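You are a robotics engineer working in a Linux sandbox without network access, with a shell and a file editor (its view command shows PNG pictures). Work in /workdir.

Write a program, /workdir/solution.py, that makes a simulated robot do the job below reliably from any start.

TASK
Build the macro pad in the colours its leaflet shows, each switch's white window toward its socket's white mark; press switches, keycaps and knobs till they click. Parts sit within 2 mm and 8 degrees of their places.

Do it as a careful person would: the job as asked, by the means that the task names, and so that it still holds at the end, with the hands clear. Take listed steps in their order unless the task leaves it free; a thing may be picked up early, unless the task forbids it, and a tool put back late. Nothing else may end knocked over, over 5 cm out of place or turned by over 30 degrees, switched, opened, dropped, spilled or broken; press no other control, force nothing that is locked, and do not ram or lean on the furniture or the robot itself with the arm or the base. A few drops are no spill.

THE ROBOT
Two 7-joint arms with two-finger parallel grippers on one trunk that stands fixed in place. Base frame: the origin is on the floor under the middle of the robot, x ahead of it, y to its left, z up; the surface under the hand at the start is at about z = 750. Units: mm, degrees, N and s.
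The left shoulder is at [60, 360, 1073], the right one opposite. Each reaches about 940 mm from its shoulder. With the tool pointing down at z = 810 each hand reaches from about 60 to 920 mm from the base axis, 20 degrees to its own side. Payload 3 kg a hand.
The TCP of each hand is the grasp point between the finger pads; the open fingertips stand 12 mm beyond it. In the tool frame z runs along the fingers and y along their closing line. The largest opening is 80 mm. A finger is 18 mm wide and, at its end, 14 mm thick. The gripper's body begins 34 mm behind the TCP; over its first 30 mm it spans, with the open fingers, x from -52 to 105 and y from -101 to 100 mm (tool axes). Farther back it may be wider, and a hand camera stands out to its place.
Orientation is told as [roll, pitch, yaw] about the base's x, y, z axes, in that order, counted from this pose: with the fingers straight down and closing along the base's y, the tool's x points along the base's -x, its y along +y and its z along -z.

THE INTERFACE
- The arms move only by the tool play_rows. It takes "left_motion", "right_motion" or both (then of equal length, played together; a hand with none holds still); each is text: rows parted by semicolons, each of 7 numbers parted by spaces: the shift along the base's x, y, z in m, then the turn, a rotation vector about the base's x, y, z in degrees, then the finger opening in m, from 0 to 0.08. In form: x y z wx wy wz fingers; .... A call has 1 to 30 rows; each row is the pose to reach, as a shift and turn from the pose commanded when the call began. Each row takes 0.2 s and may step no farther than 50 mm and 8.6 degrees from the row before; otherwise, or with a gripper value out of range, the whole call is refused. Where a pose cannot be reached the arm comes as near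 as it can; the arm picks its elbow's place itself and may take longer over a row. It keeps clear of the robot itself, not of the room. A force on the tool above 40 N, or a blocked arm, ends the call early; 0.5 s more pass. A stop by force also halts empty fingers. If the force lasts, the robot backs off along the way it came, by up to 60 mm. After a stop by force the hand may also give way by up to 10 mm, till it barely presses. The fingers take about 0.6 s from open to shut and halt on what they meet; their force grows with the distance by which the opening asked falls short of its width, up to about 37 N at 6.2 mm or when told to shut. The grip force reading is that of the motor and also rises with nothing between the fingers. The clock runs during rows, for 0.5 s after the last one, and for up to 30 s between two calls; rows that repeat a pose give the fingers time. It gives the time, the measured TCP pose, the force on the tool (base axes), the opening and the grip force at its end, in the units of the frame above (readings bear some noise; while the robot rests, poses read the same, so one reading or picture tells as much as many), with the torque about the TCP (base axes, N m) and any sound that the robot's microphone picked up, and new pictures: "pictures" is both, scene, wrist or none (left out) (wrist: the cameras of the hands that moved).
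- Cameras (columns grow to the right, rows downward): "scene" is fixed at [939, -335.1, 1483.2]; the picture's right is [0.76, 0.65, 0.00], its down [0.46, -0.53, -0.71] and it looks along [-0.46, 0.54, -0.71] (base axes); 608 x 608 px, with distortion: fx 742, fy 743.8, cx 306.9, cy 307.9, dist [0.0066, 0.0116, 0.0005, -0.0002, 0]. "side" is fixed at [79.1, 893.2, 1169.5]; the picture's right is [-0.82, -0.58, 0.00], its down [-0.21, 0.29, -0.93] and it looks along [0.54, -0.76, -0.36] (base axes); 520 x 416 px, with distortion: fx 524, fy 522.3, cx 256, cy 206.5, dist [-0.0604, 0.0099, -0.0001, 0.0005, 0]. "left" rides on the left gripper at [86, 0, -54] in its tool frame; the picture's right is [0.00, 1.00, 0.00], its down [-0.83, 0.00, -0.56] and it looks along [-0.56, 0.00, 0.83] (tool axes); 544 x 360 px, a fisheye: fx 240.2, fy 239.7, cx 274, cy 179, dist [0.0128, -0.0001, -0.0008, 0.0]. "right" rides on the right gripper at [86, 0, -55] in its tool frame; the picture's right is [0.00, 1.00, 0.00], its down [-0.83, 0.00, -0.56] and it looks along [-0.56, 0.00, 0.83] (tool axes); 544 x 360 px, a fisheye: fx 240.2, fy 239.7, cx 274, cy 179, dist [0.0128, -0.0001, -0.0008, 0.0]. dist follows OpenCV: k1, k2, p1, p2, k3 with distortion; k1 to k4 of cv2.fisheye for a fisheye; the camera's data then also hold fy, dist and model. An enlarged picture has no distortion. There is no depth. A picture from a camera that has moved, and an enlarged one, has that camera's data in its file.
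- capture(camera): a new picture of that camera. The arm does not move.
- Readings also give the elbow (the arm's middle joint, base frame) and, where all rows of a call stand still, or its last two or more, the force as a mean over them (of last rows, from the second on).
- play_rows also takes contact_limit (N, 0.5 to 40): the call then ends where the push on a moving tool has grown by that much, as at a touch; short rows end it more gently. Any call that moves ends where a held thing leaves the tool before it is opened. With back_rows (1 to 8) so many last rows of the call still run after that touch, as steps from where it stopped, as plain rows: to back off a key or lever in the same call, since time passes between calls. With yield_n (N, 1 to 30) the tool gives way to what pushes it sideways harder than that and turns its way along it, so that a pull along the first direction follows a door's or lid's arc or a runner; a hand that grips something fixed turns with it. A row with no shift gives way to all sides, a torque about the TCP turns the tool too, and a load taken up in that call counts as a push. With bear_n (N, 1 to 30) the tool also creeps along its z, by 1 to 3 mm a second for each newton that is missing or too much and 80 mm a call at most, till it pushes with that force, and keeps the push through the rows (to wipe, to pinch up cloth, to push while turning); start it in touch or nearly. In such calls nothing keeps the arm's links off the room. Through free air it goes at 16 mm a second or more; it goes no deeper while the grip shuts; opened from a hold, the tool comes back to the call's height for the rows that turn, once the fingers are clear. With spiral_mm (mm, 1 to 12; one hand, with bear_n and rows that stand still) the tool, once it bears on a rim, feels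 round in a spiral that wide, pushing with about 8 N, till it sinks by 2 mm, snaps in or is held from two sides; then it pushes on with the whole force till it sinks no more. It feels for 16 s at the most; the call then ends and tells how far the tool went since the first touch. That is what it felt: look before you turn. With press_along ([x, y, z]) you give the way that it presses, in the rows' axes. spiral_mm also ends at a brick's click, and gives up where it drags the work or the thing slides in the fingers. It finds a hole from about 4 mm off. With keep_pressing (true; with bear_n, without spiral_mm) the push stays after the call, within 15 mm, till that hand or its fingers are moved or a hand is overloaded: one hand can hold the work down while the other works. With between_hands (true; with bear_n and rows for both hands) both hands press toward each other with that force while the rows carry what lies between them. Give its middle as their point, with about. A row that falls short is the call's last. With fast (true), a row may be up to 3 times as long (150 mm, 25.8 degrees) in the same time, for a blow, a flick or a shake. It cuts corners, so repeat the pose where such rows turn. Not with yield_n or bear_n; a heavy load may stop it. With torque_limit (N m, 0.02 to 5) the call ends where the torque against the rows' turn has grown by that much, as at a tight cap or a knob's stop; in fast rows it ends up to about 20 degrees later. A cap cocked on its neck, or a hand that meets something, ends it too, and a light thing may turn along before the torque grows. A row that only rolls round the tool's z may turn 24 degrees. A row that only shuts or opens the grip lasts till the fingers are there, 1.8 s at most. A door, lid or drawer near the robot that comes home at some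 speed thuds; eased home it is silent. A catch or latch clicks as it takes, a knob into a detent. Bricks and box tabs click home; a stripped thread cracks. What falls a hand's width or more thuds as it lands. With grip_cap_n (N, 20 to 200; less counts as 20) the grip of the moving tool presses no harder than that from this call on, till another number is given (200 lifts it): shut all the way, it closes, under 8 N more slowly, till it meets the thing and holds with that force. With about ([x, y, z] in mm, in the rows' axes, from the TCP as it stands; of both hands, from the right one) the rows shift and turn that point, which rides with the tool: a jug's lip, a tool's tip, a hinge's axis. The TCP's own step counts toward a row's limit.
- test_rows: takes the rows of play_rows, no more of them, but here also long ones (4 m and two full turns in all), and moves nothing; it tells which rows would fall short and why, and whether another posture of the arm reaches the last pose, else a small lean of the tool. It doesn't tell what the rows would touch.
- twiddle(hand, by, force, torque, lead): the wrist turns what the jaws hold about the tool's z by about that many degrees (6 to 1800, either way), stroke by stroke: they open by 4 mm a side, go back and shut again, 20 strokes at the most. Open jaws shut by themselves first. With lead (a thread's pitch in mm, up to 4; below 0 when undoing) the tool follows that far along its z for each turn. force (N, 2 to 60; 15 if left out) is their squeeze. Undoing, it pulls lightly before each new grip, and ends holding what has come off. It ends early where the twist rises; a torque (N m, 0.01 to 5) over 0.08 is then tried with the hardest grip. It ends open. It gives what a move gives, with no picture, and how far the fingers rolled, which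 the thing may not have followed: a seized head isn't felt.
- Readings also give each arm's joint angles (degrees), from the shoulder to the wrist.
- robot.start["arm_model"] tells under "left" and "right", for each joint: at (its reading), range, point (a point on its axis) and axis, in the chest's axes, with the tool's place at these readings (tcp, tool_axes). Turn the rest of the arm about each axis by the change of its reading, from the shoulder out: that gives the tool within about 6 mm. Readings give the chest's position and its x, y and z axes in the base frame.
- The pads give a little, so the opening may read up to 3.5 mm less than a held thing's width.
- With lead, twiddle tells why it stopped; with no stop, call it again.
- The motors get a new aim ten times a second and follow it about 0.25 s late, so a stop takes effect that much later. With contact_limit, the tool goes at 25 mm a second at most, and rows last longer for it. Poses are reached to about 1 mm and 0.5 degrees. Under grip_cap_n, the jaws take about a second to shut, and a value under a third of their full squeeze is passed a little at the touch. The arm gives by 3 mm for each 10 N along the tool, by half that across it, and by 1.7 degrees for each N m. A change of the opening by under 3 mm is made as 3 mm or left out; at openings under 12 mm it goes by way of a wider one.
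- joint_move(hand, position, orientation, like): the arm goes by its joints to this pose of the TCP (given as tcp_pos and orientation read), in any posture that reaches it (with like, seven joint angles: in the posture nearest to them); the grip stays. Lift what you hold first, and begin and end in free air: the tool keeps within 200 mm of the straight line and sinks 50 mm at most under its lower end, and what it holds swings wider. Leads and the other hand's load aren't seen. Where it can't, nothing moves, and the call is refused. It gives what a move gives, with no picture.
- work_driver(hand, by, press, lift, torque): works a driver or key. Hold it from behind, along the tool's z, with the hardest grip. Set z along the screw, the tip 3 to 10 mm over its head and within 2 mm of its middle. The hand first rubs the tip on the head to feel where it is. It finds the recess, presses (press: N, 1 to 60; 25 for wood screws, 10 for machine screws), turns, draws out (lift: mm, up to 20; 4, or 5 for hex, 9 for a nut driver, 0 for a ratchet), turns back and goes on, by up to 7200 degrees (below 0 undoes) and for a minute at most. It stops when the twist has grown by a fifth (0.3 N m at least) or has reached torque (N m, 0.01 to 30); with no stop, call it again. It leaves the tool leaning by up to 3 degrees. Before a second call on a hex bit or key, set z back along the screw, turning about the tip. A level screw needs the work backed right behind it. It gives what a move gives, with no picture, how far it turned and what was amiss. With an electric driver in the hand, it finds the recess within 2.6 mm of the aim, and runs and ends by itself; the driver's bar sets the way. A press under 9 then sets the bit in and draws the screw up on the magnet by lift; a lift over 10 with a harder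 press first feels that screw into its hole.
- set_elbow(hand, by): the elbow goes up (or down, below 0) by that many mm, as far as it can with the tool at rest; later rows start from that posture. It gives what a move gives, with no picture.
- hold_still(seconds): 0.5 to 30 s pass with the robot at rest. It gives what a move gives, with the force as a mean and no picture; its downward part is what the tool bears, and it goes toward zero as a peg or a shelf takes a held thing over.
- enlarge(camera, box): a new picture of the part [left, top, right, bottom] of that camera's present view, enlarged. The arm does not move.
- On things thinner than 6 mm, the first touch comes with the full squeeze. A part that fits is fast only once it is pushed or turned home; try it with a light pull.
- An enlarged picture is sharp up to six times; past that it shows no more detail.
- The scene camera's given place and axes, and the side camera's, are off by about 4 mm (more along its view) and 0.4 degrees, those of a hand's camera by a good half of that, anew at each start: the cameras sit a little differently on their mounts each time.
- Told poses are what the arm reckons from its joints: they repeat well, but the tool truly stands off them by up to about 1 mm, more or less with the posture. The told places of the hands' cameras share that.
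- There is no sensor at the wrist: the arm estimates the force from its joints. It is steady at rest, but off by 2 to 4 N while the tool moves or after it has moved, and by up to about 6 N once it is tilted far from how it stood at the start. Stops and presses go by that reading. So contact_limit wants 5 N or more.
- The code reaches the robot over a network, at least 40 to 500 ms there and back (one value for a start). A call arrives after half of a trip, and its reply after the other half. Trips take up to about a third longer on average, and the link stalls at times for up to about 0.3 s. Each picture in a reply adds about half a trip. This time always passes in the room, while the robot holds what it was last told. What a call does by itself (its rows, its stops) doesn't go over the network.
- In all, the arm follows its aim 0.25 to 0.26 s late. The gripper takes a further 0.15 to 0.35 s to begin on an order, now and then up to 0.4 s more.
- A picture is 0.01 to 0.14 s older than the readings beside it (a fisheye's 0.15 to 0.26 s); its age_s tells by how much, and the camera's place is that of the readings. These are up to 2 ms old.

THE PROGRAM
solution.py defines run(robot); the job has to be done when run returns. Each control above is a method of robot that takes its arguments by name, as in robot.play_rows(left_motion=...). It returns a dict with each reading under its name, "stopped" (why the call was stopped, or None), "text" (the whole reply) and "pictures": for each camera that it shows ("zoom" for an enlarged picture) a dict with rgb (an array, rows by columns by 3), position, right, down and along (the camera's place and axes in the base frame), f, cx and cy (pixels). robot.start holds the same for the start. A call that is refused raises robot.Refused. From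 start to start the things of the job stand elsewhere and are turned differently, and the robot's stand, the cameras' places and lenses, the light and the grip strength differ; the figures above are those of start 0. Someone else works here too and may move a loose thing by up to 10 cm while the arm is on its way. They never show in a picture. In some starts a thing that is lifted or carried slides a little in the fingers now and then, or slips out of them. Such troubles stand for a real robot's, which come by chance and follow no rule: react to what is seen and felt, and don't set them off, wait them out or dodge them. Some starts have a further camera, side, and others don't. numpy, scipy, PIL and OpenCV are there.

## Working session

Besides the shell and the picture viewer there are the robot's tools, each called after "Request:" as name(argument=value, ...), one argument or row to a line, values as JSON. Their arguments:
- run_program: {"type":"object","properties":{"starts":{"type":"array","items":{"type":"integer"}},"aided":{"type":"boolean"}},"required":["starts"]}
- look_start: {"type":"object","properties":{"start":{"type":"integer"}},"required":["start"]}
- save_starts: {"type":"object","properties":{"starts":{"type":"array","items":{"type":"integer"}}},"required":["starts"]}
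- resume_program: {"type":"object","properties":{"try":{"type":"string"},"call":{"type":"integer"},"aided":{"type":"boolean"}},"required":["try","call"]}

Start 0 reads:
t: 0.0
left_tcp_pos: [505.0, 271.6, 1001.4]
left_orientation: [0.0, 0.0, -0.1]
left_force: [0.0, 0.0, 0.0]
left_moment: [0.0, 0.0, 0.0]
left_finger_gap: 79.9
left_grip_force: 0.0
left_joint angles: [5.7, -10.8, 5.4, 141.9, 1.4, 48.9, 10.1]
left_elbow: [80.1, 349.9, 1399.0]
right_tcp_pos: [543.7, -196.2, 1004.2]
right_orientation: [0.0, 0.0, -0.1]
right_force: [0.0, 0.0, 0.0]
right_moment: [0.0, 0.0, 0.0]
right_finger_gap: 79.9
right_grip_force: 0.0
right_joint angles: [14.5, -1.6, 4.2, 131.0, 0.2, 50.6, 18.7]
right_elbow: [129.0, -336.1, 1391.0]
chest position: [-0.1, 0.0, 1073.3]
chest axes: [[1.0, -0.0004, 0.0], [0.0004, 1.0, 0.0], [0.0, 0.0, 1.0]]
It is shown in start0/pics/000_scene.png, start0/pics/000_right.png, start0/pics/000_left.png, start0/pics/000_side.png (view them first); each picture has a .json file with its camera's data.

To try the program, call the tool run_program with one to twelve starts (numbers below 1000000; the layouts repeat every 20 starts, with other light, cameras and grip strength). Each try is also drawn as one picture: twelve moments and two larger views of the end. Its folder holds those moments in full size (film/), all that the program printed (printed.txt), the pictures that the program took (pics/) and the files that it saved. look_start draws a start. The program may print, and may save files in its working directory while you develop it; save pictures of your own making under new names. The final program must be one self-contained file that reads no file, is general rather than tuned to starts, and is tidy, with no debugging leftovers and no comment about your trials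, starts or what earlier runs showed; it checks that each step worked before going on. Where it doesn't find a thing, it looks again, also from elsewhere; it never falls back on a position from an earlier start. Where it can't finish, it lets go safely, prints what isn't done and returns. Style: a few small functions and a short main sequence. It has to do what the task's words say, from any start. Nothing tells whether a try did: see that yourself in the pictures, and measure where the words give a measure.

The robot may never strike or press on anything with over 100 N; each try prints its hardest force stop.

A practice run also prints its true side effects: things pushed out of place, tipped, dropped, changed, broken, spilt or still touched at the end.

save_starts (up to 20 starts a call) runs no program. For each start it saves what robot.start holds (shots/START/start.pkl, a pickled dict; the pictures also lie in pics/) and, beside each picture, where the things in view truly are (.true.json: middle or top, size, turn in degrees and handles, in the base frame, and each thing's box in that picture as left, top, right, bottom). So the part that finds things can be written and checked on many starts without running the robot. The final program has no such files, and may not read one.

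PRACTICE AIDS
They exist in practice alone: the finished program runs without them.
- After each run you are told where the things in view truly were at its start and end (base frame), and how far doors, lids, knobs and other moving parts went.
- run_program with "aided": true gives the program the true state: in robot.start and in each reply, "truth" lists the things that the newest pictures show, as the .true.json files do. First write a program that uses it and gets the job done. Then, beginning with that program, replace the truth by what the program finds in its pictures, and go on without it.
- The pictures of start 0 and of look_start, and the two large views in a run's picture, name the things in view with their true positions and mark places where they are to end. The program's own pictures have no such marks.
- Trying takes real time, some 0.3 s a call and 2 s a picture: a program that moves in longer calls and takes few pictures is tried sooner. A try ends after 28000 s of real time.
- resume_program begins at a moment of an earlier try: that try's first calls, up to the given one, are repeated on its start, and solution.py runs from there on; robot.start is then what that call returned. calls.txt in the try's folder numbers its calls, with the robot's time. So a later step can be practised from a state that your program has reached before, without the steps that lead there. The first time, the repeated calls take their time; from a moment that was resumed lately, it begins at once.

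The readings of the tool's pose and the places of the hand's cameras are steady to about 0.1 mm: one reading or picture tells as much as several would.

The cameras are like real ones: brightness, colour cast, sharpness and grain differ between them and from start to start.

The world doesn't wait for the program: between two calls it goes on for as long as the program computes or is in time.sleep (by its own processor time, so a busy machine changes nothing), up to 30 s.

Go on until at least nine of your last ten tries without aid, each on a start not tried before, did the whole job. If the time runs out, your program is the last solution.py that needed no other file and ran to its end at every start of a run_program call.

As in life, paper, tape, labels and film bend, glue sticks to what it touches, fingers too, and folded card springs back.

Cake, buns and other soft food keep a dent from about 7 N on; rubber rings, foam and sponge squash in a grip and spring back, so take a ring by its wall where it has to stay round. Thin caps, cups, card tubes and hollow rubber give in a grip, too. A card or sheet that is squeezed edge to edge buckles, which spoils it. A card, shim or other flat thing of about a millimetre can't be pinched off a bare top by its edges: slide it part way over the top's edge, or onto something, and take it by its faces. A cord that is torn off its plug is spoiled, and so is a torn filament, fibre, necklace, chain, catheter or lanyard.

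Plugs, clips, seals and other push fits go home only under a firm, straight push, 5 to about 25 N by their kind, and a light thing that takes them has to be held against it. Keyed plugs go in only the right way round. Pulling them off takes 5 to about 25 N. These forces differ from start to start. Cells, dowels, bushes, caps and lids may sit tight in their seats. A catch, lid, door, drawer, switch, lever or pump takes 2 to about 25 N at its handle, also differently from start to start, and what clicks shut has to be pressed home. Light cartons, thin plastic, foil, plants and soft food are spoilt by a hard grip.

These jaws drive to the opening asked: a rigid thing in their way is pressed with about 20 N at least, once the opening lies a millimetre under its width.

```bash
cd /workdir; ls -laR . | head -50; cat start0/pics/*.json; nproc; python3 -c "import cv2, numpy, scipy; print(cv2.__version__, numpy.__version__, scipy.__version__)"; python3 --version
```

```text
.:
total 16
drwxr-xr-x  4 agent agent 4096 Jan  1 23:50 .
drwxr-xr-x 22 root  root  4096 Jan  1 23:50 ..
drwxr-xr-x  2 agent agent 4096 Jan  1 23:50 pics
drwxr-xr-x  3 agent agent 4096 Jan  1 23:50 start0

./pics:
total 8
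drwxr-xr-x 2 agent agent 4096 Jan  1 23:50 .
drwxr-xr-x 4 agent agent 4096 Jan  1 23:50 ..

./start0:
total 12
drwxr-xr-x 3 agent agent 4096 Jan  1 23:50 .
drwxr-xr-x 4 agent agent 4096 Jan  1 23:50 ..
drwxr-xr-x 2 agent agent 4096 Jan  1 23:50 pics

./start0/pics:
total 1404
drwxr-xr-x 2 agent agent   4096 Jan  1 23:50 .
drwxr-xr-x 3 agent agent   4096 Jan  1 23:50 ..
-rw-r--r-- 1 agent agent    269 Jan  1  1970 000_left.json
-rw-r--r-- 1 agent agent 318310 Jan  1  1970 000_left.png
-rw-r--r-- 1 agent agent    268 Jan  1  1970 000_right.json
-rw-r--r-- 1 agent agent 276103 Jan  1  1970 000_right.png
-rw-r--r-- 1 agent agent    274 Jan  1  1970 000_scene.json
-rw-r--r-- 1 agent agent 491880 Jan  1  1970 000_scene.png
-rw-r--r-- 1 agent agent    273 Jan  1  1970 000_side.json
-rw-r--r-- 1 agent agent 315622 Jan  1  1970 000_side.png
{"position": [419.6, 272.4, 1055.9], "right": [0.0024, 1.0, -0.0005], "down": [0.8262, -0.0017, 0.5633], "along": [0.5633, -0.0017, -0.8262], "f": 240.2, "cx": 274.0, "cy": 179.0, "fy": 239.7, "dist": [0.0128, -0.0001, -0.0008, 0.0], "model": "fisheye", "age_s": 0.244}{"position": [457.6, -196.6, 1058.2], "right": [0.002, 1.0, -0.0004], "down": [0.8264, -0.0014, 0.5631], "along": [0.5631, -0.0015, -0.8264], "f": 240.2, "cx": 274.0, "cy": 179.0, "fy": 239.7, "dist": [0.0128, -0.0001, -0.0008, 0.0], "model": "fisheye", "age_s": 0.25}{"position": [939.0, -335.1, 1483.2], "right": [0.7561, 0.6545, 0.0], "down": [0.4618, -0.5335, -0.7086], "along": [-0.4638, 0.5358, -0.7056], "f": 742.0, "cx": 306.9, "cy": 307.9, "fy": 743.8, "dist": [0.0066, 0.0116, 0.0005, -0.0002, 0], "model": "radial", "age_s": 0.028}{"position": [79.1, 893.2, 1169.5], "right": [-0.8158, -0.5784, 0.0], "down": [-0.2066, 0.2914, -0.934], "along": [0.5403, -0.7619, -0.3572], "f":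 524.0, "cx": 256.0, "cy": 206.5, "fy": 522.3, "dist": [-0.0604, 0.0099, -0.0001, 0.0005, 0], "model": "radial", "age_s": 0.05}2
4.12.0 2.3.5 1.16.1
Python 3.13.15
```

View /workdir/start0/pics/000_scene.png

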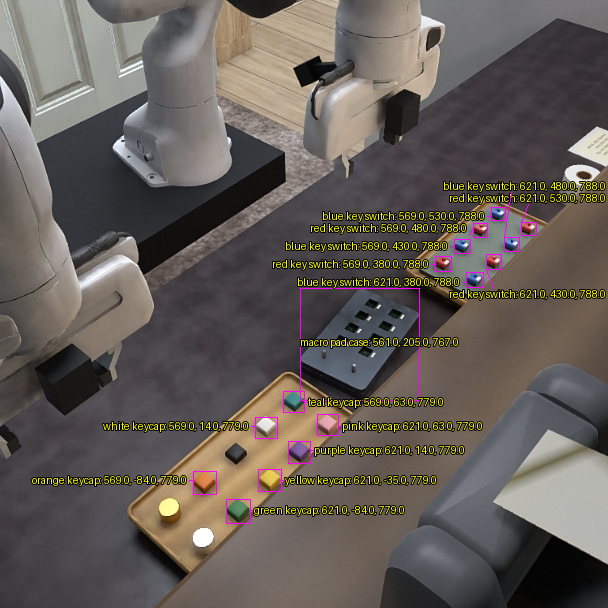

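View /workdir/start0/pics/000_right.png

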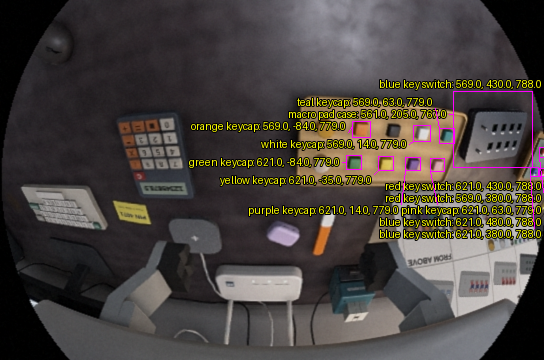

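View /workdir/start0/pics/000_left.png

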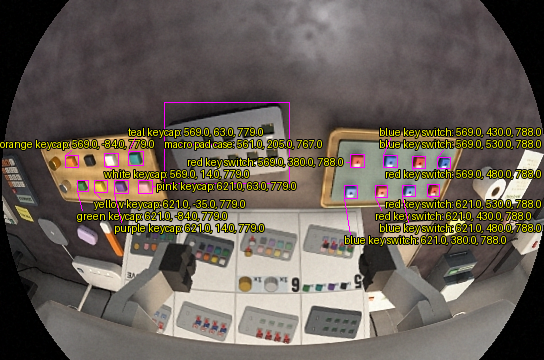

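View /workdir/start0/pics/000_side.png

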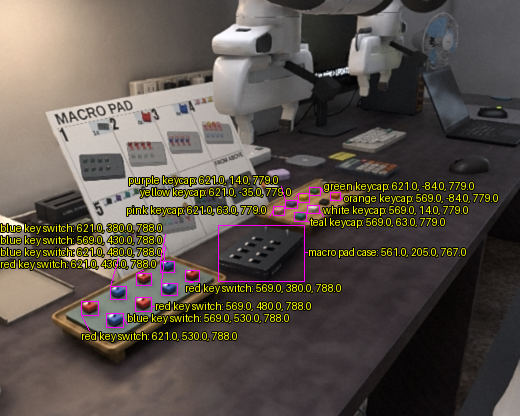

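Request:
save_starts(
  starts=[0,1,2,3,4,5,6,7,8,9,10,11,12,13,14,15,16,17,18,19],
)

```text
shots/0: start.pkl, pics/000_scene.true.json, pics/000_right.true.json, pics/000_left.true.json, pics/000_side.true.json
shots/1: start.pkl, pics/000_scene.true.json, pics/000_right.true.json, pics/000_left.true.json, pics/000_side.true.json
shots/2: start.pkl, pics/000_scene.true.json, pics/000_right.true.json, pics/000_left.true.json, pics/000_side.true.json
shots/3: start.pkl, pics/000_scene.true.json, pics/000_right.true.json, pics/000_left.true.json, pics/000_side.true.json
shots/4: start.pkl, pics/000_scene.true.json, pics/000_right.true.json, pics/000_left.true.json, pics/000_side.true.json
shots/5: start.pkl, pics/000_scene.true.json, pics/000_right.true.json, pics/000_left.true.json, pics/000_side.true.json
shots/6: start.pkl, pics/000_scene.true.json, pics/000_right.true.json, pics/000_left.true.json, pics/000_side.true.json
shots/7: start.pkl, pics/000_scene.true.json, pics/000_right.true.json, pics/000_left.true.json, pics/000_side.true.json
shots/8: start.pkl, pics/000_scene.true.json, pics/000_right.true.json, pics/000_left.true.json, pics/000_side.true.json
shots/9: start.pkl, pics/000_scene.true.json, pics/000_right.true.json, pics/000_left.true.json, pics/000_side.true.json
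shots/10: start.pkl, pics/000_scene.true.json, pics/000_right.true.json, pics/000_left.true.json, pics/000_side.true.json
shots/11: start.pkl, pics/000_scene.true.json, pics/000_right.true.json, pics/000_left.true.json, pics/000_side.true.json
shots/12: start.pkl, pics/000_scene.true.json, pics/000_right.true.json, pics/000_left.true.json, pics/000_side.true.json
shots/13: start.pkl, pics/000_scene.true.json, pics/000_right.true.json, pics/000_left.true.json, pics/000_side.true.json
shots/14: start.pkl, pics/000_scene.true.json, pics/000_right.true.json, pics/000_left.true.json, pics/000_side.true.json
shots/15: start.pkl, pics/000_scene.true.json, pics/000_right.true.json, pics/000_left.true.json, pics/000_side.true.json
shots/16: start.pkl, pics/000_scene.true.json, pics/000_right.true.json, pics/000_left.true.json, pics/000_side.true.json
shots/17: start.pkl, pics/000_scene.true.json, pics/000_right.true.json, pics/000_left.true.json, pics/000_side.true.json
shots/18: start.pkl, pics/000_scene.true.json, pics/000_right.true.json, pics/000_left.true.json, pics/000_side.true.json
shots/19: start.pkl, pics/000_scene.true.json, pics/000_right.true.json, pics/000_left.true.json, pics/000_side.true.json
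```

Request:
look_start(
  start=1,
)

```text
t: 0.0
left_tcp_pos: [530.9, 200.5, 1086.3]
left_orientation: [0.0, -0.1, 0.0]
left_force: [0.0, 0.0, 0.0]
left_moment: [0.0, 0.0, 0.0]
left_finger_gap: 79.9
left_grip_force: 0.1
left_joint angles: [13.3, -9.3, 5.2, 126.9, 0.9, 62.3, 18.0]
left_elbow: [87.1, 346.0, 1398.0]
right_tcp_pos: [527.9, -232.5, 1068.9]
right_orientation: [0.0, 0.0, 0.0]
right_force: [0.0, 0.0, 0.0]
right_moment: [0.0, 0.0, 0.0]
right_finger_gap: 79.9
right_grip_force: 0.0
right_joint angles: [9.7, -10.5, 5.3, 130.8, 1.2, 59.7, 14.3]
right_elbow: [81.8, -348.9, 1399.0]
chest position: [0.2, 0.1, 1073.2]
chest axes: [[1.0, 0.0, 0.0], [0.0, 1.0, 0.0], [0.0, 0.0, 1.0]]
pictures: runs/002_start1/pics/000_scene.png, runs/002_start1/pics/000_right.png, runs/002_start1/pics/000_left.png, runs/002_start1/pics/000_side.png
```

```bash
cd /workdir; ls shots/0 shots/0/pics; python3 -c "
import pickle,json
s=pickle.load(open('shots/0/start.pkl','rb'))
for k,v in s.items():
    if k=='pictures':
        for c,p in v.items(): print(c,{a:(b if a!='rgb' else b.shape) for a,b in p.items()})
    else: print(k,repr(v)[:3000])
"; cat shots/0/pics/000_left.true.json
```

```text
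shots/0:
pics
start.pkl

shots/0/pics:
000_left.json
000_left.png
000_left.true.json
000_right.json
000_right.png
000_right.true.json
000_scene.json
000_scene.png
000_scene.true.json
000_side.json
000_side.png
000_side.true.json
stopped None
text 't: 0.0\nleft_tcp_pos: [505.0, 271.6, 1001.4]\nleft_orientation: [0.0, 0.0, -0.1]\nleft_force: [0.0, 0.0, 0.0]\nleft_moment: [0.0, 0.0, 0.0]\nleft_finger_gap: 79.9\nleft_grip_force: 0.0\nleft_joint angles: [5.7, -10.8, 5.4, 141.9, 1.4, 48.9, 10.1]\nleft_elbow: [80.1, 349.9, 1399.0]\nright_tcp_pos: [543.7, -196.2, 1004.2]\nright_orientation: [0.0, 0.0, -0.1]\nright_force: [0.0, 0.0, 0.0]\nright_moment: [0.0, 0.0, 0.0]\nright_finger_gap: 79.9\nright_grip_force: 0.0\nright_joint angles: [14.5, -1.6, 4.2, 131.0, 0.2, 50.6, 18.7]\nright_elbow: [129.0, -336.1, 1391.0]\nchest position: [-0.1, 0.0, 1073.3]\nchest axes: [[1.0, -0.0004, 0.0], [0.0004, 1.0, 0.0], [0.0, 0.0, 1.0]]'
t 0.0
left_tcp_pos [505.0, 271.6, 1001.4]
left_orientation [0.0, 0.0, -0.1]
left_force [0.0, 0.0, 0.0]
left_moment [0.0, 0.0, 0.0]
left_finger_gap 79.9
left_grip_force 0.0
left_joint angles [5.7, -10.8, 5.4, 141.9, 1.4, 48.9, 10.1]
left_elbow [80.1, 349.9, 1399.0]
right_tcp_pos [543.7, -196.2, 1004.2]
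right_orientation [0.0, 0.0, -0.1]
right_force [0.0, 0.0, 0.0]
right_moment [0.0, 0.0, 0.0]
right_finger_gap 79.9
right_grip_force 0.0
right_joint angles [14.5, -1.6, 4.2, 131.0, 0.2, 50.6, 18.7]
right_elbow [129.0, -336.1, 1391.0]
chest position [-0.1, 0.0, 1073.3]
chest axes [[1.0, -0.0004, 0.0], [0.0004, 1.0, 0.0], [0.0, 0.0, 1.0]]
scene {'position': array([ 939. , -335.1, 1483.2]), 'right': array([0.7561, 0.6545, 0.    ]), 'down': array([ 0.4618, -0.5335, -0.7086]), 'along': array([-0.4638,  0.5358, -0.7056]), 'f': 742.0, 'cx': 306.9, 'cy': 307.9, 'fy': 743.8, 'dist': array([ 0.0066,  0.0116,  0.0005, -0.0002,  0.    ]), 'model': 'radial', 'age_s': 0.028, 'rgb': (608, 608, 3)}
right {'position': array([ 457.6, -196.6, 1058.2]), 'right': array([ 2.e-03,  1.e+00, -4.e-04]), 'down': array([ 0.8264, -0.0014,  0.5631]), 'along': array([ 0.5631, -0.0015, -0.8264]), 'f': 240.2, 'cx': 274.0, 'cy': 179.0, 'fy': 239.7, 'dist': array([ 0.0128, -0.0001, -0.0008,  0.    ]), 'model': 'fisheye', 'age_s': 0.25, 'rgb': (360, 544, 3)}
left {'position': array([ 419.6,  272.4, 1055.9]), 'right': array([ 2.4e-03,  1.0e+00, -5.0e-04]), 'down': array([ 0.8262, -0.0017,  0.5633]), 'along': array([ 0.5633, -0.0017, -0.8262]), 'f': 240.2, 'cx': 274.0, 'cy': 179.0, 'fy': 239.7, 'dist': array([ 0.0128, -0.0001, -0.0008,  0.    ]), 'model': 'fisheye', 'age_s': 0.244, 'rgb': (360, 544, 3)}
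side {'position': array([  79.1,  893.2, 1169.5]), 'right': array([-0.8158, -0.5784,  0.    ]), 'down': array([-0.2066,  0.2914, -0.934 ]), 'along': array([ 0.5403, -0.7619, -0.3572]), 'f': 524.0, 'cx': 256.0, 'cy': 206.5, 'fy': 522.3, 'dist': array([-0.0604,  0.0099, -0.0001,  0.0005,  0.    ]), 'model': 'radial', 'age_s': 0.05, 'rgb': (416, 520, 3)}
arm_model {'left': {'at': [5.75, -10.84, 5.44, 141.91, 1.35, 48.88, 10.12], 'range': [[-164.0, 164.0], [-99.0, 99.0], [-164.0, 164.0], [6.0, 174.0], [-164.0, 164.0], [-33.0, 179.0], [-209.0, 119.0]], 'point': [[60.0, 360.0, 0.0], [60.0, 360.0, 0.0], [0.9, 366.0, 310.4], [80.3, 350.1, 325.8], [418.1, 287.3, 135.5], [418.1, 287.3, 135.5], [504.7, 271.7, 28.5]], 'axis': [[0.0, 0.0, -1.0], [0.1001, 0.995, 0.0], [0.1871, -0.0188, -0.9822], [0.1924, 0.9812, 0.0178], [-0.7416, 0.1334, 0.6575], [0.1772, 0.9842, 0.0001], [-0.0002, 0.0, 1.0]], 'slides': [False, False, False, False, False, False, False], 'tcp': [504.8, 271.7, -71.5], 'tool_axes': [[-1.0, 0.0015, -0.0002], [0.0015, 1.0, 0.0], [0.0002, 0.0, -1.0]]}, 'right': {'at': [14.53, -1.6, 4.19, 130.99, 0.16, 50.61, 18.7], 'range': [[-164.0, 164.0], [-99.0, 99.0], [-164.0, 164.0], [6.0, 174.0], [-164.0, 164.0], [-33.0, 179.0], [-209.0, 119.0]], 'point': [[60.0, -360.0, 0.0], [60.0, -360.0, 0.0], [51.5, -362.2, 315.9], [129.6, -335.7, 318.2], [460.3, -224.0, 138.2], [460.3, -224.0, 138.2], [543.7, -195.9, 31.2]], 'axis': [[0.0, 0.0, 1.0], [-0.2509, 0.968, 0.0], [-0.027, -0.007, 0.9996], [-0.3209, 0.9471, -0.002], [0.7323, 0.2468, -0.6347], [-0.3193, 0.9477, 0.0001], [-0.0002, 0.0, -1.0]], 'slides': [False, False, False, False, False, False, False], 'tcp': [543.7, -195.9, -68.8], 'tool_axes': [[-1.0, 0.0014, 0.0002], [0.0014, 1.0, 0.0], [-0.0002, 0.0, -1.0]]}}
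{"time_s": 0.0, "things": [{"name": "macro pad case", "centre": [561.0, 205.0, 767.0], "size": [160.0, 95.0, 34.0], "yaw": -82.0, "tilt": 0, "foot_top_z": [750.0, 784.0], "box": [164, 102, 289, 183]}, {"name": "red key switch", "centre": [621.0, 530.0, 788.0], "size": [16.0, 16.0, 18.0], "yaw": -90.0, "tilt": 0, "foot_top_z": [778.0, 797.0], "box": [427, 184, 439, 196]}, {"name": "white keycap", "centre": [569.0, 14.0, 779.0], "size": [18.0, 18.0, 10.0], "yaw": -90.0, "tilt": 0, "foot_top_z": [774.0, 784.0], "box": [104, 153, 118, 166]}, {"name": "red key switch", "centre": [569.0, 480.0, 788.0], "size": [16.0, 16.0, 18.0], "yaw": -90.0, "tilt": 0, "foot_top_z": [778.0, 797.0], "box": [412, 156, 425, 168]}, {"name": "yellow keycap", "centre": [621.0, -35.0, 779.0], "size": [18.0, 18.0, 10.0], "yaw": -90.0, "tilt": 0, "foot_top_z": [774.0, 784.0], "box": [94, 180, 107, 192]}, {"name": "red key switch", "centre": [621.0, 430.0, 788.0], "size": [16.0, 16.0, 18.0], "yaw": -90.0, "tilt": 0, "foot_top_z": [778.0, 797.0], "box": [375, 185, 387, 197]}, {"name": "orange keycap", "centre": [569.0, -84.0, 779.0], "size": [18.0, 18.0, 10.0], "yaw": -90.0, "tilt": 0, "foot_top_z": [774.0, 784.0], "box": [65, 155, 78, 167]}, {"name": "red key switch", "centre": [569.0, 380.0, 788.0], "size": [16.0, 16.0, 18.0], "yaw": -90.0, "tilt": 0, "foot_top_z": [778.0, 797.0], "box": [350, 154, 364, 167]}, {"name": "pink keycap", "centre": [621.0, 63.0, 779.0], "size": [18.0, 18.0, 10.0], "yaw": -90.0, "tilt": 0, "foot_top_z": [774.0, 784.0], "box": [138, 180, 152, 193]}, {"name": "blue key switch", "centre": [569.0, 530.0, 788.0], "size": [16.0, 16.0, 18.0], "yaw": -90.0, "tilt": 0, "foot_top_z": [778.0, 797.0], "box": [437, 157, 450, 168]}, {"name": "green keycap", "centre": [621.0, -84.0, 779.0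], "size": [18.0, 18.0, 10.0], "yaw": -90.0, "tilt": 0, "foot_top_z": [774.0, 784.0], "box": [77, 180, 88, 191]}, {"name": "blue key switch", "centre": [621.0, 480.0, 788.0], "size": [16.0, 16.0, 18.0], "yaw": -90.0, "tilt": 0, "foot_top_z": [778.0, 797.0], "box": [402, 185, 415, 196]}, {"name": "teal keycap", "centre": [569.0, 63.0, 779.0], "size": [18.0, 18.0, 10.0], "yaw": -90.0, "tilt": 0, "foot_top_z": [774.0, 784.0], "box": [128, 151, 143, 165]}, {"name": "blue key switch", "centre": [569.0, 430.0, 788.0], "size": [16.0, 16.0, 18.0], "yaw": -90.0, "tilt": 0, "foot_top_z": [778.0, 797.0], "box": [383, 155, 397, 167]}, {"name": "purple keycap", "centre": [621.0, 14.0, 779.0], "size": [18.0, 18.0, 10.0], "yaw": -90.0, "tilt": 0, "foot_top_z": [774.0, 784.0], "box": [114, 180, 128, 193]}, {"name": "blue key switch", "centre": [621.0, 380.0, 788.0], "size": [16.0, 16.0, 18.0], "yaw": -90.0, "tilt": 0, "foot_top_z": [778.0, 797.0], "box": [344, 185, 357, 198]}]}
```

View /workdir/runs/002_start1/pics/000_scene.png

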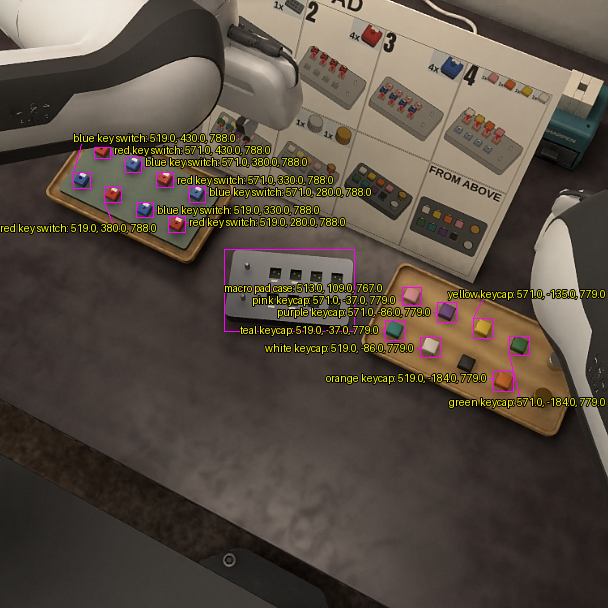

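```bash
cd /workdir; mkdir -p dev; cat > dev/survey.py <<'E'
import pickle,json,numpy as np,cv2
for i in range(20):
    s=pickle.load(open(f'shots/{i}/start.pkl','rb'))
    th={}
    for c in s['pictures']:
        for t in json.load(open(f'shots/{i}/pics/000_{c}.true.json'))['things']:
            th[(t['name'],tuple(t['centre']))]=t
    print('---',i,list(s['pictures']),s['left_tcp_pos'],s['right_tcp_pos'],s['chest position'],s['pictures']['scene']['position'],s['pictures']['scene']['rgb'].shape, s['pictures']['left']['rgb'].shape,s['pictures']['left']['f'],s['pictures']['left']['model'])
    for k in sorted(th):
        t=th[k]; print('   ',t['name'],t['centre'],t['size'],t['yaw'],t['foot_top_z'],[x for x in t if x not in('name','centre','size','yaw','tilt','foot_top_z','box')])
E
python3 dev/survey.py > dev/survey.txt; grep -E '^---|case' dev/survey.txt; head -60 dev/survey.txt; cut -c5-30 dev/survey.txt | grep -v '^[0-9]' | sed 's/ \[.*//' | sort | uniq -c
```

```text
--- 0 ['scene', 'right', 'left', 'side'] [505.0, 271.6, 1001.4] [543.7, -196.2, 1004.2] [-0.1, 0.0, 1073.3] [ 939.  -335.1 1483.2] (608, 608, 3) (360, 544, 3) 240.2 fisheye
    macro pad case [561.0, 205.0, 767.0] [160.0, 95.0, 34.0] -82.0 [750.0, 784.0] []
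--- 1 ['scene', 'right', 'left', 'side'] [530.9, 200.5, 1086.3] [527.9, -232.5, 1068.9] [0.2, 0.1, 1073.2] [ 172.   -98.3 1712.3] (608, 608, 3) (360, 544, 3) 240.2 fisheye
    macro pad case [513.0, 109.0, 767.0] [160.0, 95.0, 34.0] 112.0 [750.0, 784.0] []
--- 2 ['scene', 'right', 'left', 'side'] [667.5, 195.6, 1089.7] [525.3, -295.7, 1005.7] [0.0, 0.1, 1073.2] [ 332.7  683.3 1448.6] (608, 608, 3) (360, 544, 3) 240.2 fisheye
    macro pad case [612.0, 36.0, 767.0] [160.0, 95.0, 34.0] -1.0 [750.0, 784.0] []
--- 3 ['scene', 'right', 'left', 'side'] [624.7, 291.2, 1020.0] [475.1, -280.8, 1011.7] [0.0, 0.0, 1072.9] [ 297.5  888.9 1125.5] (608, 608, 3) (360, 544, 3) 240.2 fisheye
    macro pad case [580.0, 100.0, 767.0] [160.0, 95.0, 34.0] 79.0 [750.0, 784.0] []
--- 4 ['scene', 'right', 'left', 'side'] [427.6, 293.7, 1094.3] [645.0, -115.2, 1043.3] [0.2, 0.1, 1073.1] [ 585.2   70.4 1771.9] (608, 608, 3) (360, 544, 3) 240.2 fisheye
    macro pad case [533.0, 191.0, 767.0] [160.0, 95.0, 34.0] -167.0 [750.0, 784.0] []
--- 5 ['scene', 'right', 'left', 'side'] [593.6, 276.8, 1044.3] [639.0, -132.4, 1098.4] [0.0, 0.0, 1073.1] [ 734.3  265.6 1757.6] (608, 608, 3) (360, 544, 3) 240.2 fisheye
    macro pad case [613.0, 219.0, 767.0] [160.0, 95.0, 34.0] -104.0 [750.0, 784.0] []
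--- 6 ['scene', 'right', 'left', 'side'] [507.0, 246.9, 1066.3] [586.4, -261.0, 1020.4] [0.1, 0.1, 1073.0] [  48.1 -568.7 1276.8] (608, 608, 3) (360, 544, 3) 240.2 fisheye
    macro pad case [531.0, 139.0, 767.0] [160.0, 95.0, 34.0] 163.0 [750.0, 784.0] []
--- 7 ['scene', 'right', 'left', 'side'] [578.4, 291.4, 1067.7] [584.9, -208.8, 1076.4] [0.1, -0.1, 1072.9] [ 191.8  133.2 1743.9] (608, 608, 3) (360, 544, 3) 240.2 fisheye
    macro pad case [507.0, 134.0, 767.0] [160.0, 95.0, 34.0] -37.0 [750.0, 784.0] []
--- 8 ['scene', 'right', 'left', 'side'] [638.1, 157.7, 1057.3] [483.6, -318.3, 1038.5] [-0.1, -0.2, 1072.9] [ 226.  -773.6 1115.7] (608, 608, 3) (360, 544, 3) 240.2 fisheye
    macro pad case [492.0, 81.0, 767.0] [160.0, 95.0, 34.0] -106.0 [750.0, 784.0] []
--- 9 ['scene', 'right', 'left', 'side'] [571.9, 163.3, 1007.2] [550.8, -310.1, 1033.5] [0.0, 0.0, 1072.9] [  14.4 -518.6 1388.9] (608, 608, 3) (360, 544, 3) 240.2 fisheye
    macro pad case [537.0, 80.0, 767.0] [160.0, 95.0, 34.0] 86.0 [750.0, 784.0] []
--- 10 ['scene', 'right', 'left', 'side'] [575.6, 214.5, 1039.6] [583.2, -227.6, 1083.4] [0.1, -0.1, 1073.1] [ 314.4  656.4 1580.8] (608, 608, 3) (360, 544, 3) 240.2 fisheye
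    macro pad case [462.0, 126.0, 767.0] [160.0, 95.0, 34.0] -61.0 [750.0, 784.0] []
--- 11 ['scene', 'right', 'left', 'side'] [568.8, 318.5, 1066.0] [606.4, -173.8, 1065.1] [-0.0, 0.3, 1073.0] [ -46.  -313.3 1451.4] (608, 608, 3) (360, 544, 3) 240.2 fisheye
    macro pad case [500.0, 233.0, 767.0] [160.0, 95.0, 34.0] 77.0 [750.0, 784.0] []
--- 12 ['scene', 'right', 'left', 'side'] [606.2, 225.4, 1004.7] [592.3, -196.9, 1031.4] [0.1, 0.0, 1073.3] [ 194.7  709.5 1536.4] (608, 608, 3) (360, 544, 3) 240.2 fisheye
    macro pad case [548.0, 160.0, 767.0] [160.0, 95.0, 34.0] -42.0 [750.0, 784.0] []
--- 13 ['scene', 'right', 'left', 'side'] [516.2, 122.0, 1088.7] [627.1, -303.8, 1019.5] [-0.1, 0.1, 1073.1] [  37.2 -629.  1111.7] (608, 608, 3) (360, 544, 3) 240.2 fisheye
    macro pad case [586.0, 37.0, 767.0] [160.0, 95.0, 34.0] -19.0 [750.0, 784.0] []
--- 14 ['scene', 'right', 'left', 'side'] [570.5, 157.6, 1030.1] [513.8, -364.5, 1011.6] [0.2, -0.1, 1073.0] [ 438.3 -104.3 1784.5] (608, 608, 3) (360, 544, 3) 240.2 fisheye
    macro pad case [551.0, 32.0, 767.0] [160.0, 95.0, 34.0] -103.0 [750.0, 784.0] []
--- 15 ['scene', 'right', 'left', 'side'] [538.4, 203.3, 1061.0] [608.0, -243.5, 1075.3] [-0.0, -0.0, 1072.9] [  88.8  615.4 1501.4] (608, 608, 3) (360, 544, 3) 240.2 fisheye
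    macro pad case [513.0, 130.0, 767.0] [160.0, 95.0, 34.0] 140.0 [750.0, 784.0] []
--- 16 ['scene', 'right', 'left', 'side'] [565.3, 149.1, 1039.3] [549.0, -365.7, 1062.7] [0.2, 0.0, 1073.0] [ 731.5 -525.4 1558.8] (608, 608, 3) (360, 544, 3) 240.2 fisheye
    macro pad case [466.0, 1.0, 767.0] [160.0, 95.0, 34.0] 75.0 [750.0, 784.0] []
--- 17 ['scene', 'right', 'left', 'side'] [599.0, 249.9, 1046.2] [574.7, -270.3, 1047.7] [-0.1, -0.0, 1073.1] [ 163.   -80.5 1737. ] (608, 608, 3) (360, 544, 3) 240.2 fisheye
    macro pad case [488.0, 122.0, 767.0] [160.0, 95.0, 34.0] -38.0 [750.0, 784.0] []
--- 18 ['scene', 'right', 'left', 'side'] [481.7, 57.6, 1040.5] [444.9, -284.8, 1077.7] [0.1, -0.1, 1073.1] [ 592.9 -307.3 1716.1] (608, 608, 3) (360, 544, 3) 240.2 fisheye
    macro pad case [509.0, 0.0, 767.0] [160.0, 95.0, 34.0] -147.0 [750.0, 784.0] []
--- 19 ['scene', 'right', 'left', 'side'] [528.0, 262.4, 1060.8] [647.6, -168.0, 1040.6] [0.1, -0.1, 1072.9] [ 117.1  633.  1563.4] (608, 608, 3) (360, 544, 3) 240.2 fisheye
    macro pad case [478.0, 166.0, 767.0] [160.0, 95.0, 34.0] 125.0 [750.0, 784.0] []
--- 0 ['scene', 'right', 'left', 'side'] [505.0, 271.6, 1001.4] [543.7, -196.2, 1004.2] [-0.1, 0.0, 1073.3] [ 939.  -335.1 1483.2] (608, 608, 3) (360, 544, 3) 240.2 fisheye
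    blue key switch [569.0, 430.0, 788.0] [16.0, 16.0, 18.0] -90.0 [778.0, 797.0] []
    blue key switch [569.0, 530.0, 788.0] [16.0, 16.0, 18.0] -90.0 [778.0, 797.0] []
    blue key switch [621.0, 380.0, 788.0] [16.0, 16.0, 18.0] -90.0 [778.0, 797.0] []
    blue key switch [621.0, 480.0, 788.0] [16.0, 16.0, 18.0] -90.0 [778.0, 797.0] []
    green keycap [621.0, -84.0, 779.0] [18.0, 18.0, 10.0] -90.0 [774.0, 784.0] []
    macro pad case [561.0, 205.0, 767.0] [160.0, 95.0, 34.0] -82.0 [750.0, 784.0] []
    orange keycap [569.0, -84.0, 779.0] [18.0, 18.0, 10.0] -90.0 [774.0, 784.0] []
    pink keycap [621.0, 63.0, 779.0] [18.0, 18.0, 10.0] -90.0 [774.0, 784.0] []
    purple keycap [621.0, 14.0, 779.0] [18.0, 18.0, 10.0] -90.0 [774.0, 784.0] []
    red key switch [569.0, 380.0, 788.0] [16.0, 16.0, 18.0] -90.0 [778.0, 797.0] []
    red key switch [569.0, 480.0, 788.0] [16.0, 16.0, 18.0] -90.0 [778.0, 797.0] []
    red key switch [621.0, 430.0, 788.0] [16.0, 16.0, 18.0] -90.0 [778.0, 797.0] []
    red key switch [621.0, 530.0, 788.0] [16.0, 16.0, 18.0] -90.0 [778.0, 797.0] []
    teal keycap [569.0, 63.0, 779.0] [18.0, 18.0, 10.0] -90.0 [774.0, 784.0] []
    white keycap [569.0, 14.0, 779.0] [18.0, 18.0, 10.0] -90.0 [774.0, 784.0] []
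    yellow keycap [621.0, -35.0, 779.0] [18.0, 18.0, 10.0] -90.0 [774.0, 784.0] []
--- 1 ['scene', 'right', 'left', 'side'] [530.9, 200.5, 1086.3] [527.9, -232.5, 1068.9] [0.2, 0.1, 1073.2] [ 172.   -98.3 1712.3] (608, 608, 3) (360, 544, 3) 240.2 fisheye
    blue key switch [519.0, 330.0, 788.0] [16.0, 16.0, 18.0] -90.0 [778.0, 797.0] []
    blue key switch [519.0, 430.0, 788.0] [16.0, 16.0, 18.0] -90.0 [778.0, 797.0] []
    blue key switch [571.0, 280.0, 788.0] [16.0, 16.0, 18.0] -90.0 [778.0, 797.0] []
    blue key switch [571.0, 380.0, 788.0] [16.0, 16.0, 18.0] -90.0 [778.0, 797.0] []
    green keycap [571.0, -184.0, 779.0] [18.0, 18.0, 10.0] -90.0 [774.0, 784.0] []
    macro pad case [513.0, 109.0, 767.0] [160.0, 95.0, 34.0] 112.0 [750.0, 784.0] []
    orange keycap [519.0, -184.0, 779.0] [18.0, 18.0, 10.0] -90.0 [774.0, 784.0] []
    pink keycap [571.0, -37.0, 779.0] [18.0, 18.0, 10.0] -90.0 [774.0, 784.0] []
    purple keycap [571.0, -86.0, 779.0] [18.0, 18.0, 10.0] -90.0 [774.0, 784.0] []
    red key switch [519.0, 280.0, 788.0] [16.0, 16.0, 18.0] -90.0 [778.0, 797.0] []
    red key switch [519.0, 380.0, 788.0] [16.0, 16.0, 18.0] -90.0 [778.0, 797.0] []
    red key switch [571.0, 330.0, 788.0] [16.0, 16.0, 18.0] -90.0 [778.0, 797.0] []
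    red key switch [571.0, 430.0, 788.0] [16.0, 16.0, 18.0] -90.0 [778.0, 797.0] []
    teal keycap [519.0, -37.0, 779.0] [18.0, 18.0, 10.0] -90.0 [774.0, 784.0] []
    white keycap [519.0, -86.0, 779.0] [18.0, 18.0, 10.0] -90.0 [774.0, 784.0] []
    yellow keycap [571.0, -135.0, 779.0] [18.0, 18.0, 10.0] -90.0 [774.0, 784.0] []
--- 2 ['scene', 'right', 'left', 'side'] [667.5, 195.6, 1089.7] [525.3, -295.7, 1005.7] [0.0, 0.1, 1073.2] [ 332.7  683.3 1448.6] (608, 608, 3) (360, 544, 3) 240.2 fisheye
    blue key switch [619.0, 280.0, 788.0] [16.0, 16.0, 18.0] -90.0 [778.0, 797.0] []
    blue key switch [619.0, 380.0, 788.0] [16.0, 16.0, 18.0] -90.0 [778.0, 797.0] []
    blue key switch [671.0, 230.0, 788.0] [16.0, 16.0, 18.0] -90.0 [778.0, 797.0] []
    blue key switch [671.0, 330.0, 788.0] [16.0, 16.0, 18.0] -90.0 [778.0, 797.0] []
    green keycap [675.0, -230.0, 779.0] [18.0, 18.0, 10.0] -90.0 [774.0, 784.0] []
    macro pad case [612.0, 36.0, 767.0] [160.0, 95.0, 34.0] -1.0 [750.0, 784.0] []
    orange keycap [623.0, -230.0, 779.0] [18.0, 18.0, 10.0] -90.0 [774.0, 784.0] []
    pink keycap [675.0, -83.0, 779.0] [18.0, 18.0, 10.0] -90.0 [774.0, 784.0] []
    purple keycap [675.0, -132.0, 779.0] [18.0, 18.0, 10.0] -90.0 [774.0, 784.0] []
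    red key switch [619.0, 230.0, 788.0] [16.0, 16.0, 18.0] -90.0 [778.0, 797.0] []
    red key switch [619.0, 330.0, 788.0] [16.0, 16.0, 18.0] -90.0 [778.0, 797.0] []
    red key switch [671.0, 280.0, 788.0] [16.0, 16.0, 18.0] -90.0 [778.0, 797.0] []
    red key switch [671.0, 380.0, 788.0] [16.0, 16.0, 18.0] -90.0 [778.0, 797.0] []
    teal keycap [623.0, -83.0, 779.0] [18.0, 18.0, 10.0] -90.0 [774.0, 784.0] []
    white keycap [623.0, -132.0, 779.0] [18.0, 18.0, 10.0] -90.0 [774.0, 784.0] []
    yellow keycap [675.0, -181.0, 779.0] [18.0, 18.0, 10.0] -90.0 [774.0, 784.0] []
--- 3 ['scene', 'right', 'left', 'side'] [624.7, 291.2, 1020.0] [475.1, -280.8, 1011.7] [0.0, 0.0, 1072.9] [ 297.5  888.9 1125.5] (608, 608, 3) (360, 544, 3) 240.2 fisheye
    blue key switch [569.0, 330.0, 788.0] [16.0, 16.0, 18.0] -90.0 [778.0, 797.0] []
    blue key switch [569.0, 430.0, 788.0] [16.0, 16.0, 18.0] -90.0 [778.0, 797.0] []
    blue key switch [621.0, 280.0, 788.0] [16.0, 16.0, 18.0] -90.0 [778.0, 797.0] []
    blue key switch [621.0, 380.0, 788.0] [16.0, 16.0, 18.0] -90.0 [778.0, 797.0] []
    green keycap [628.0, -202.0, 779.0] [18.0, 18.0, 10.0] -89.0 [774.0, 784.0] []
    macro pad case [580.0, 100.0, 767.0] [160.0, 95.0, 34.0] 79.0 [750.0, 784.0] []
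    orange keycap [576.0, -202.0, 779.0] [18.0, 18.0, 10.0] -89.0 [774.0, 784.0] []
    pink keycap [626.0, -55.0, 779.0] [18.0, 18.0, 10.0] -89.0 [774.0, 784.0] []
     80 blue key switch
     20 green keycap
     20 macro pad case
     20 orange keycap
     20 pink keycap
     20 purple keycap
     80 red key switch
     20 teal keycap
     20 white keycap
     20 yellow keycap
```

```bash
cd /workdir; python3 -c "
import cv2,numpy as np
for k in range(2):
    ims=[cv2.resize(cv2.imread(f'shots/{i}/pics/000_scene.png'),(500,500)) for i in range(10*k,10*k+10)]+[np.zeros((500,500,3),np.uint8)]*2
    cv2.imwrite(f'dev/scenes{k}.png',np.vstack([np.hstack(ims[4*r:4*r+4]) for r in range(3)]))
"
```

```text
(no output)
```

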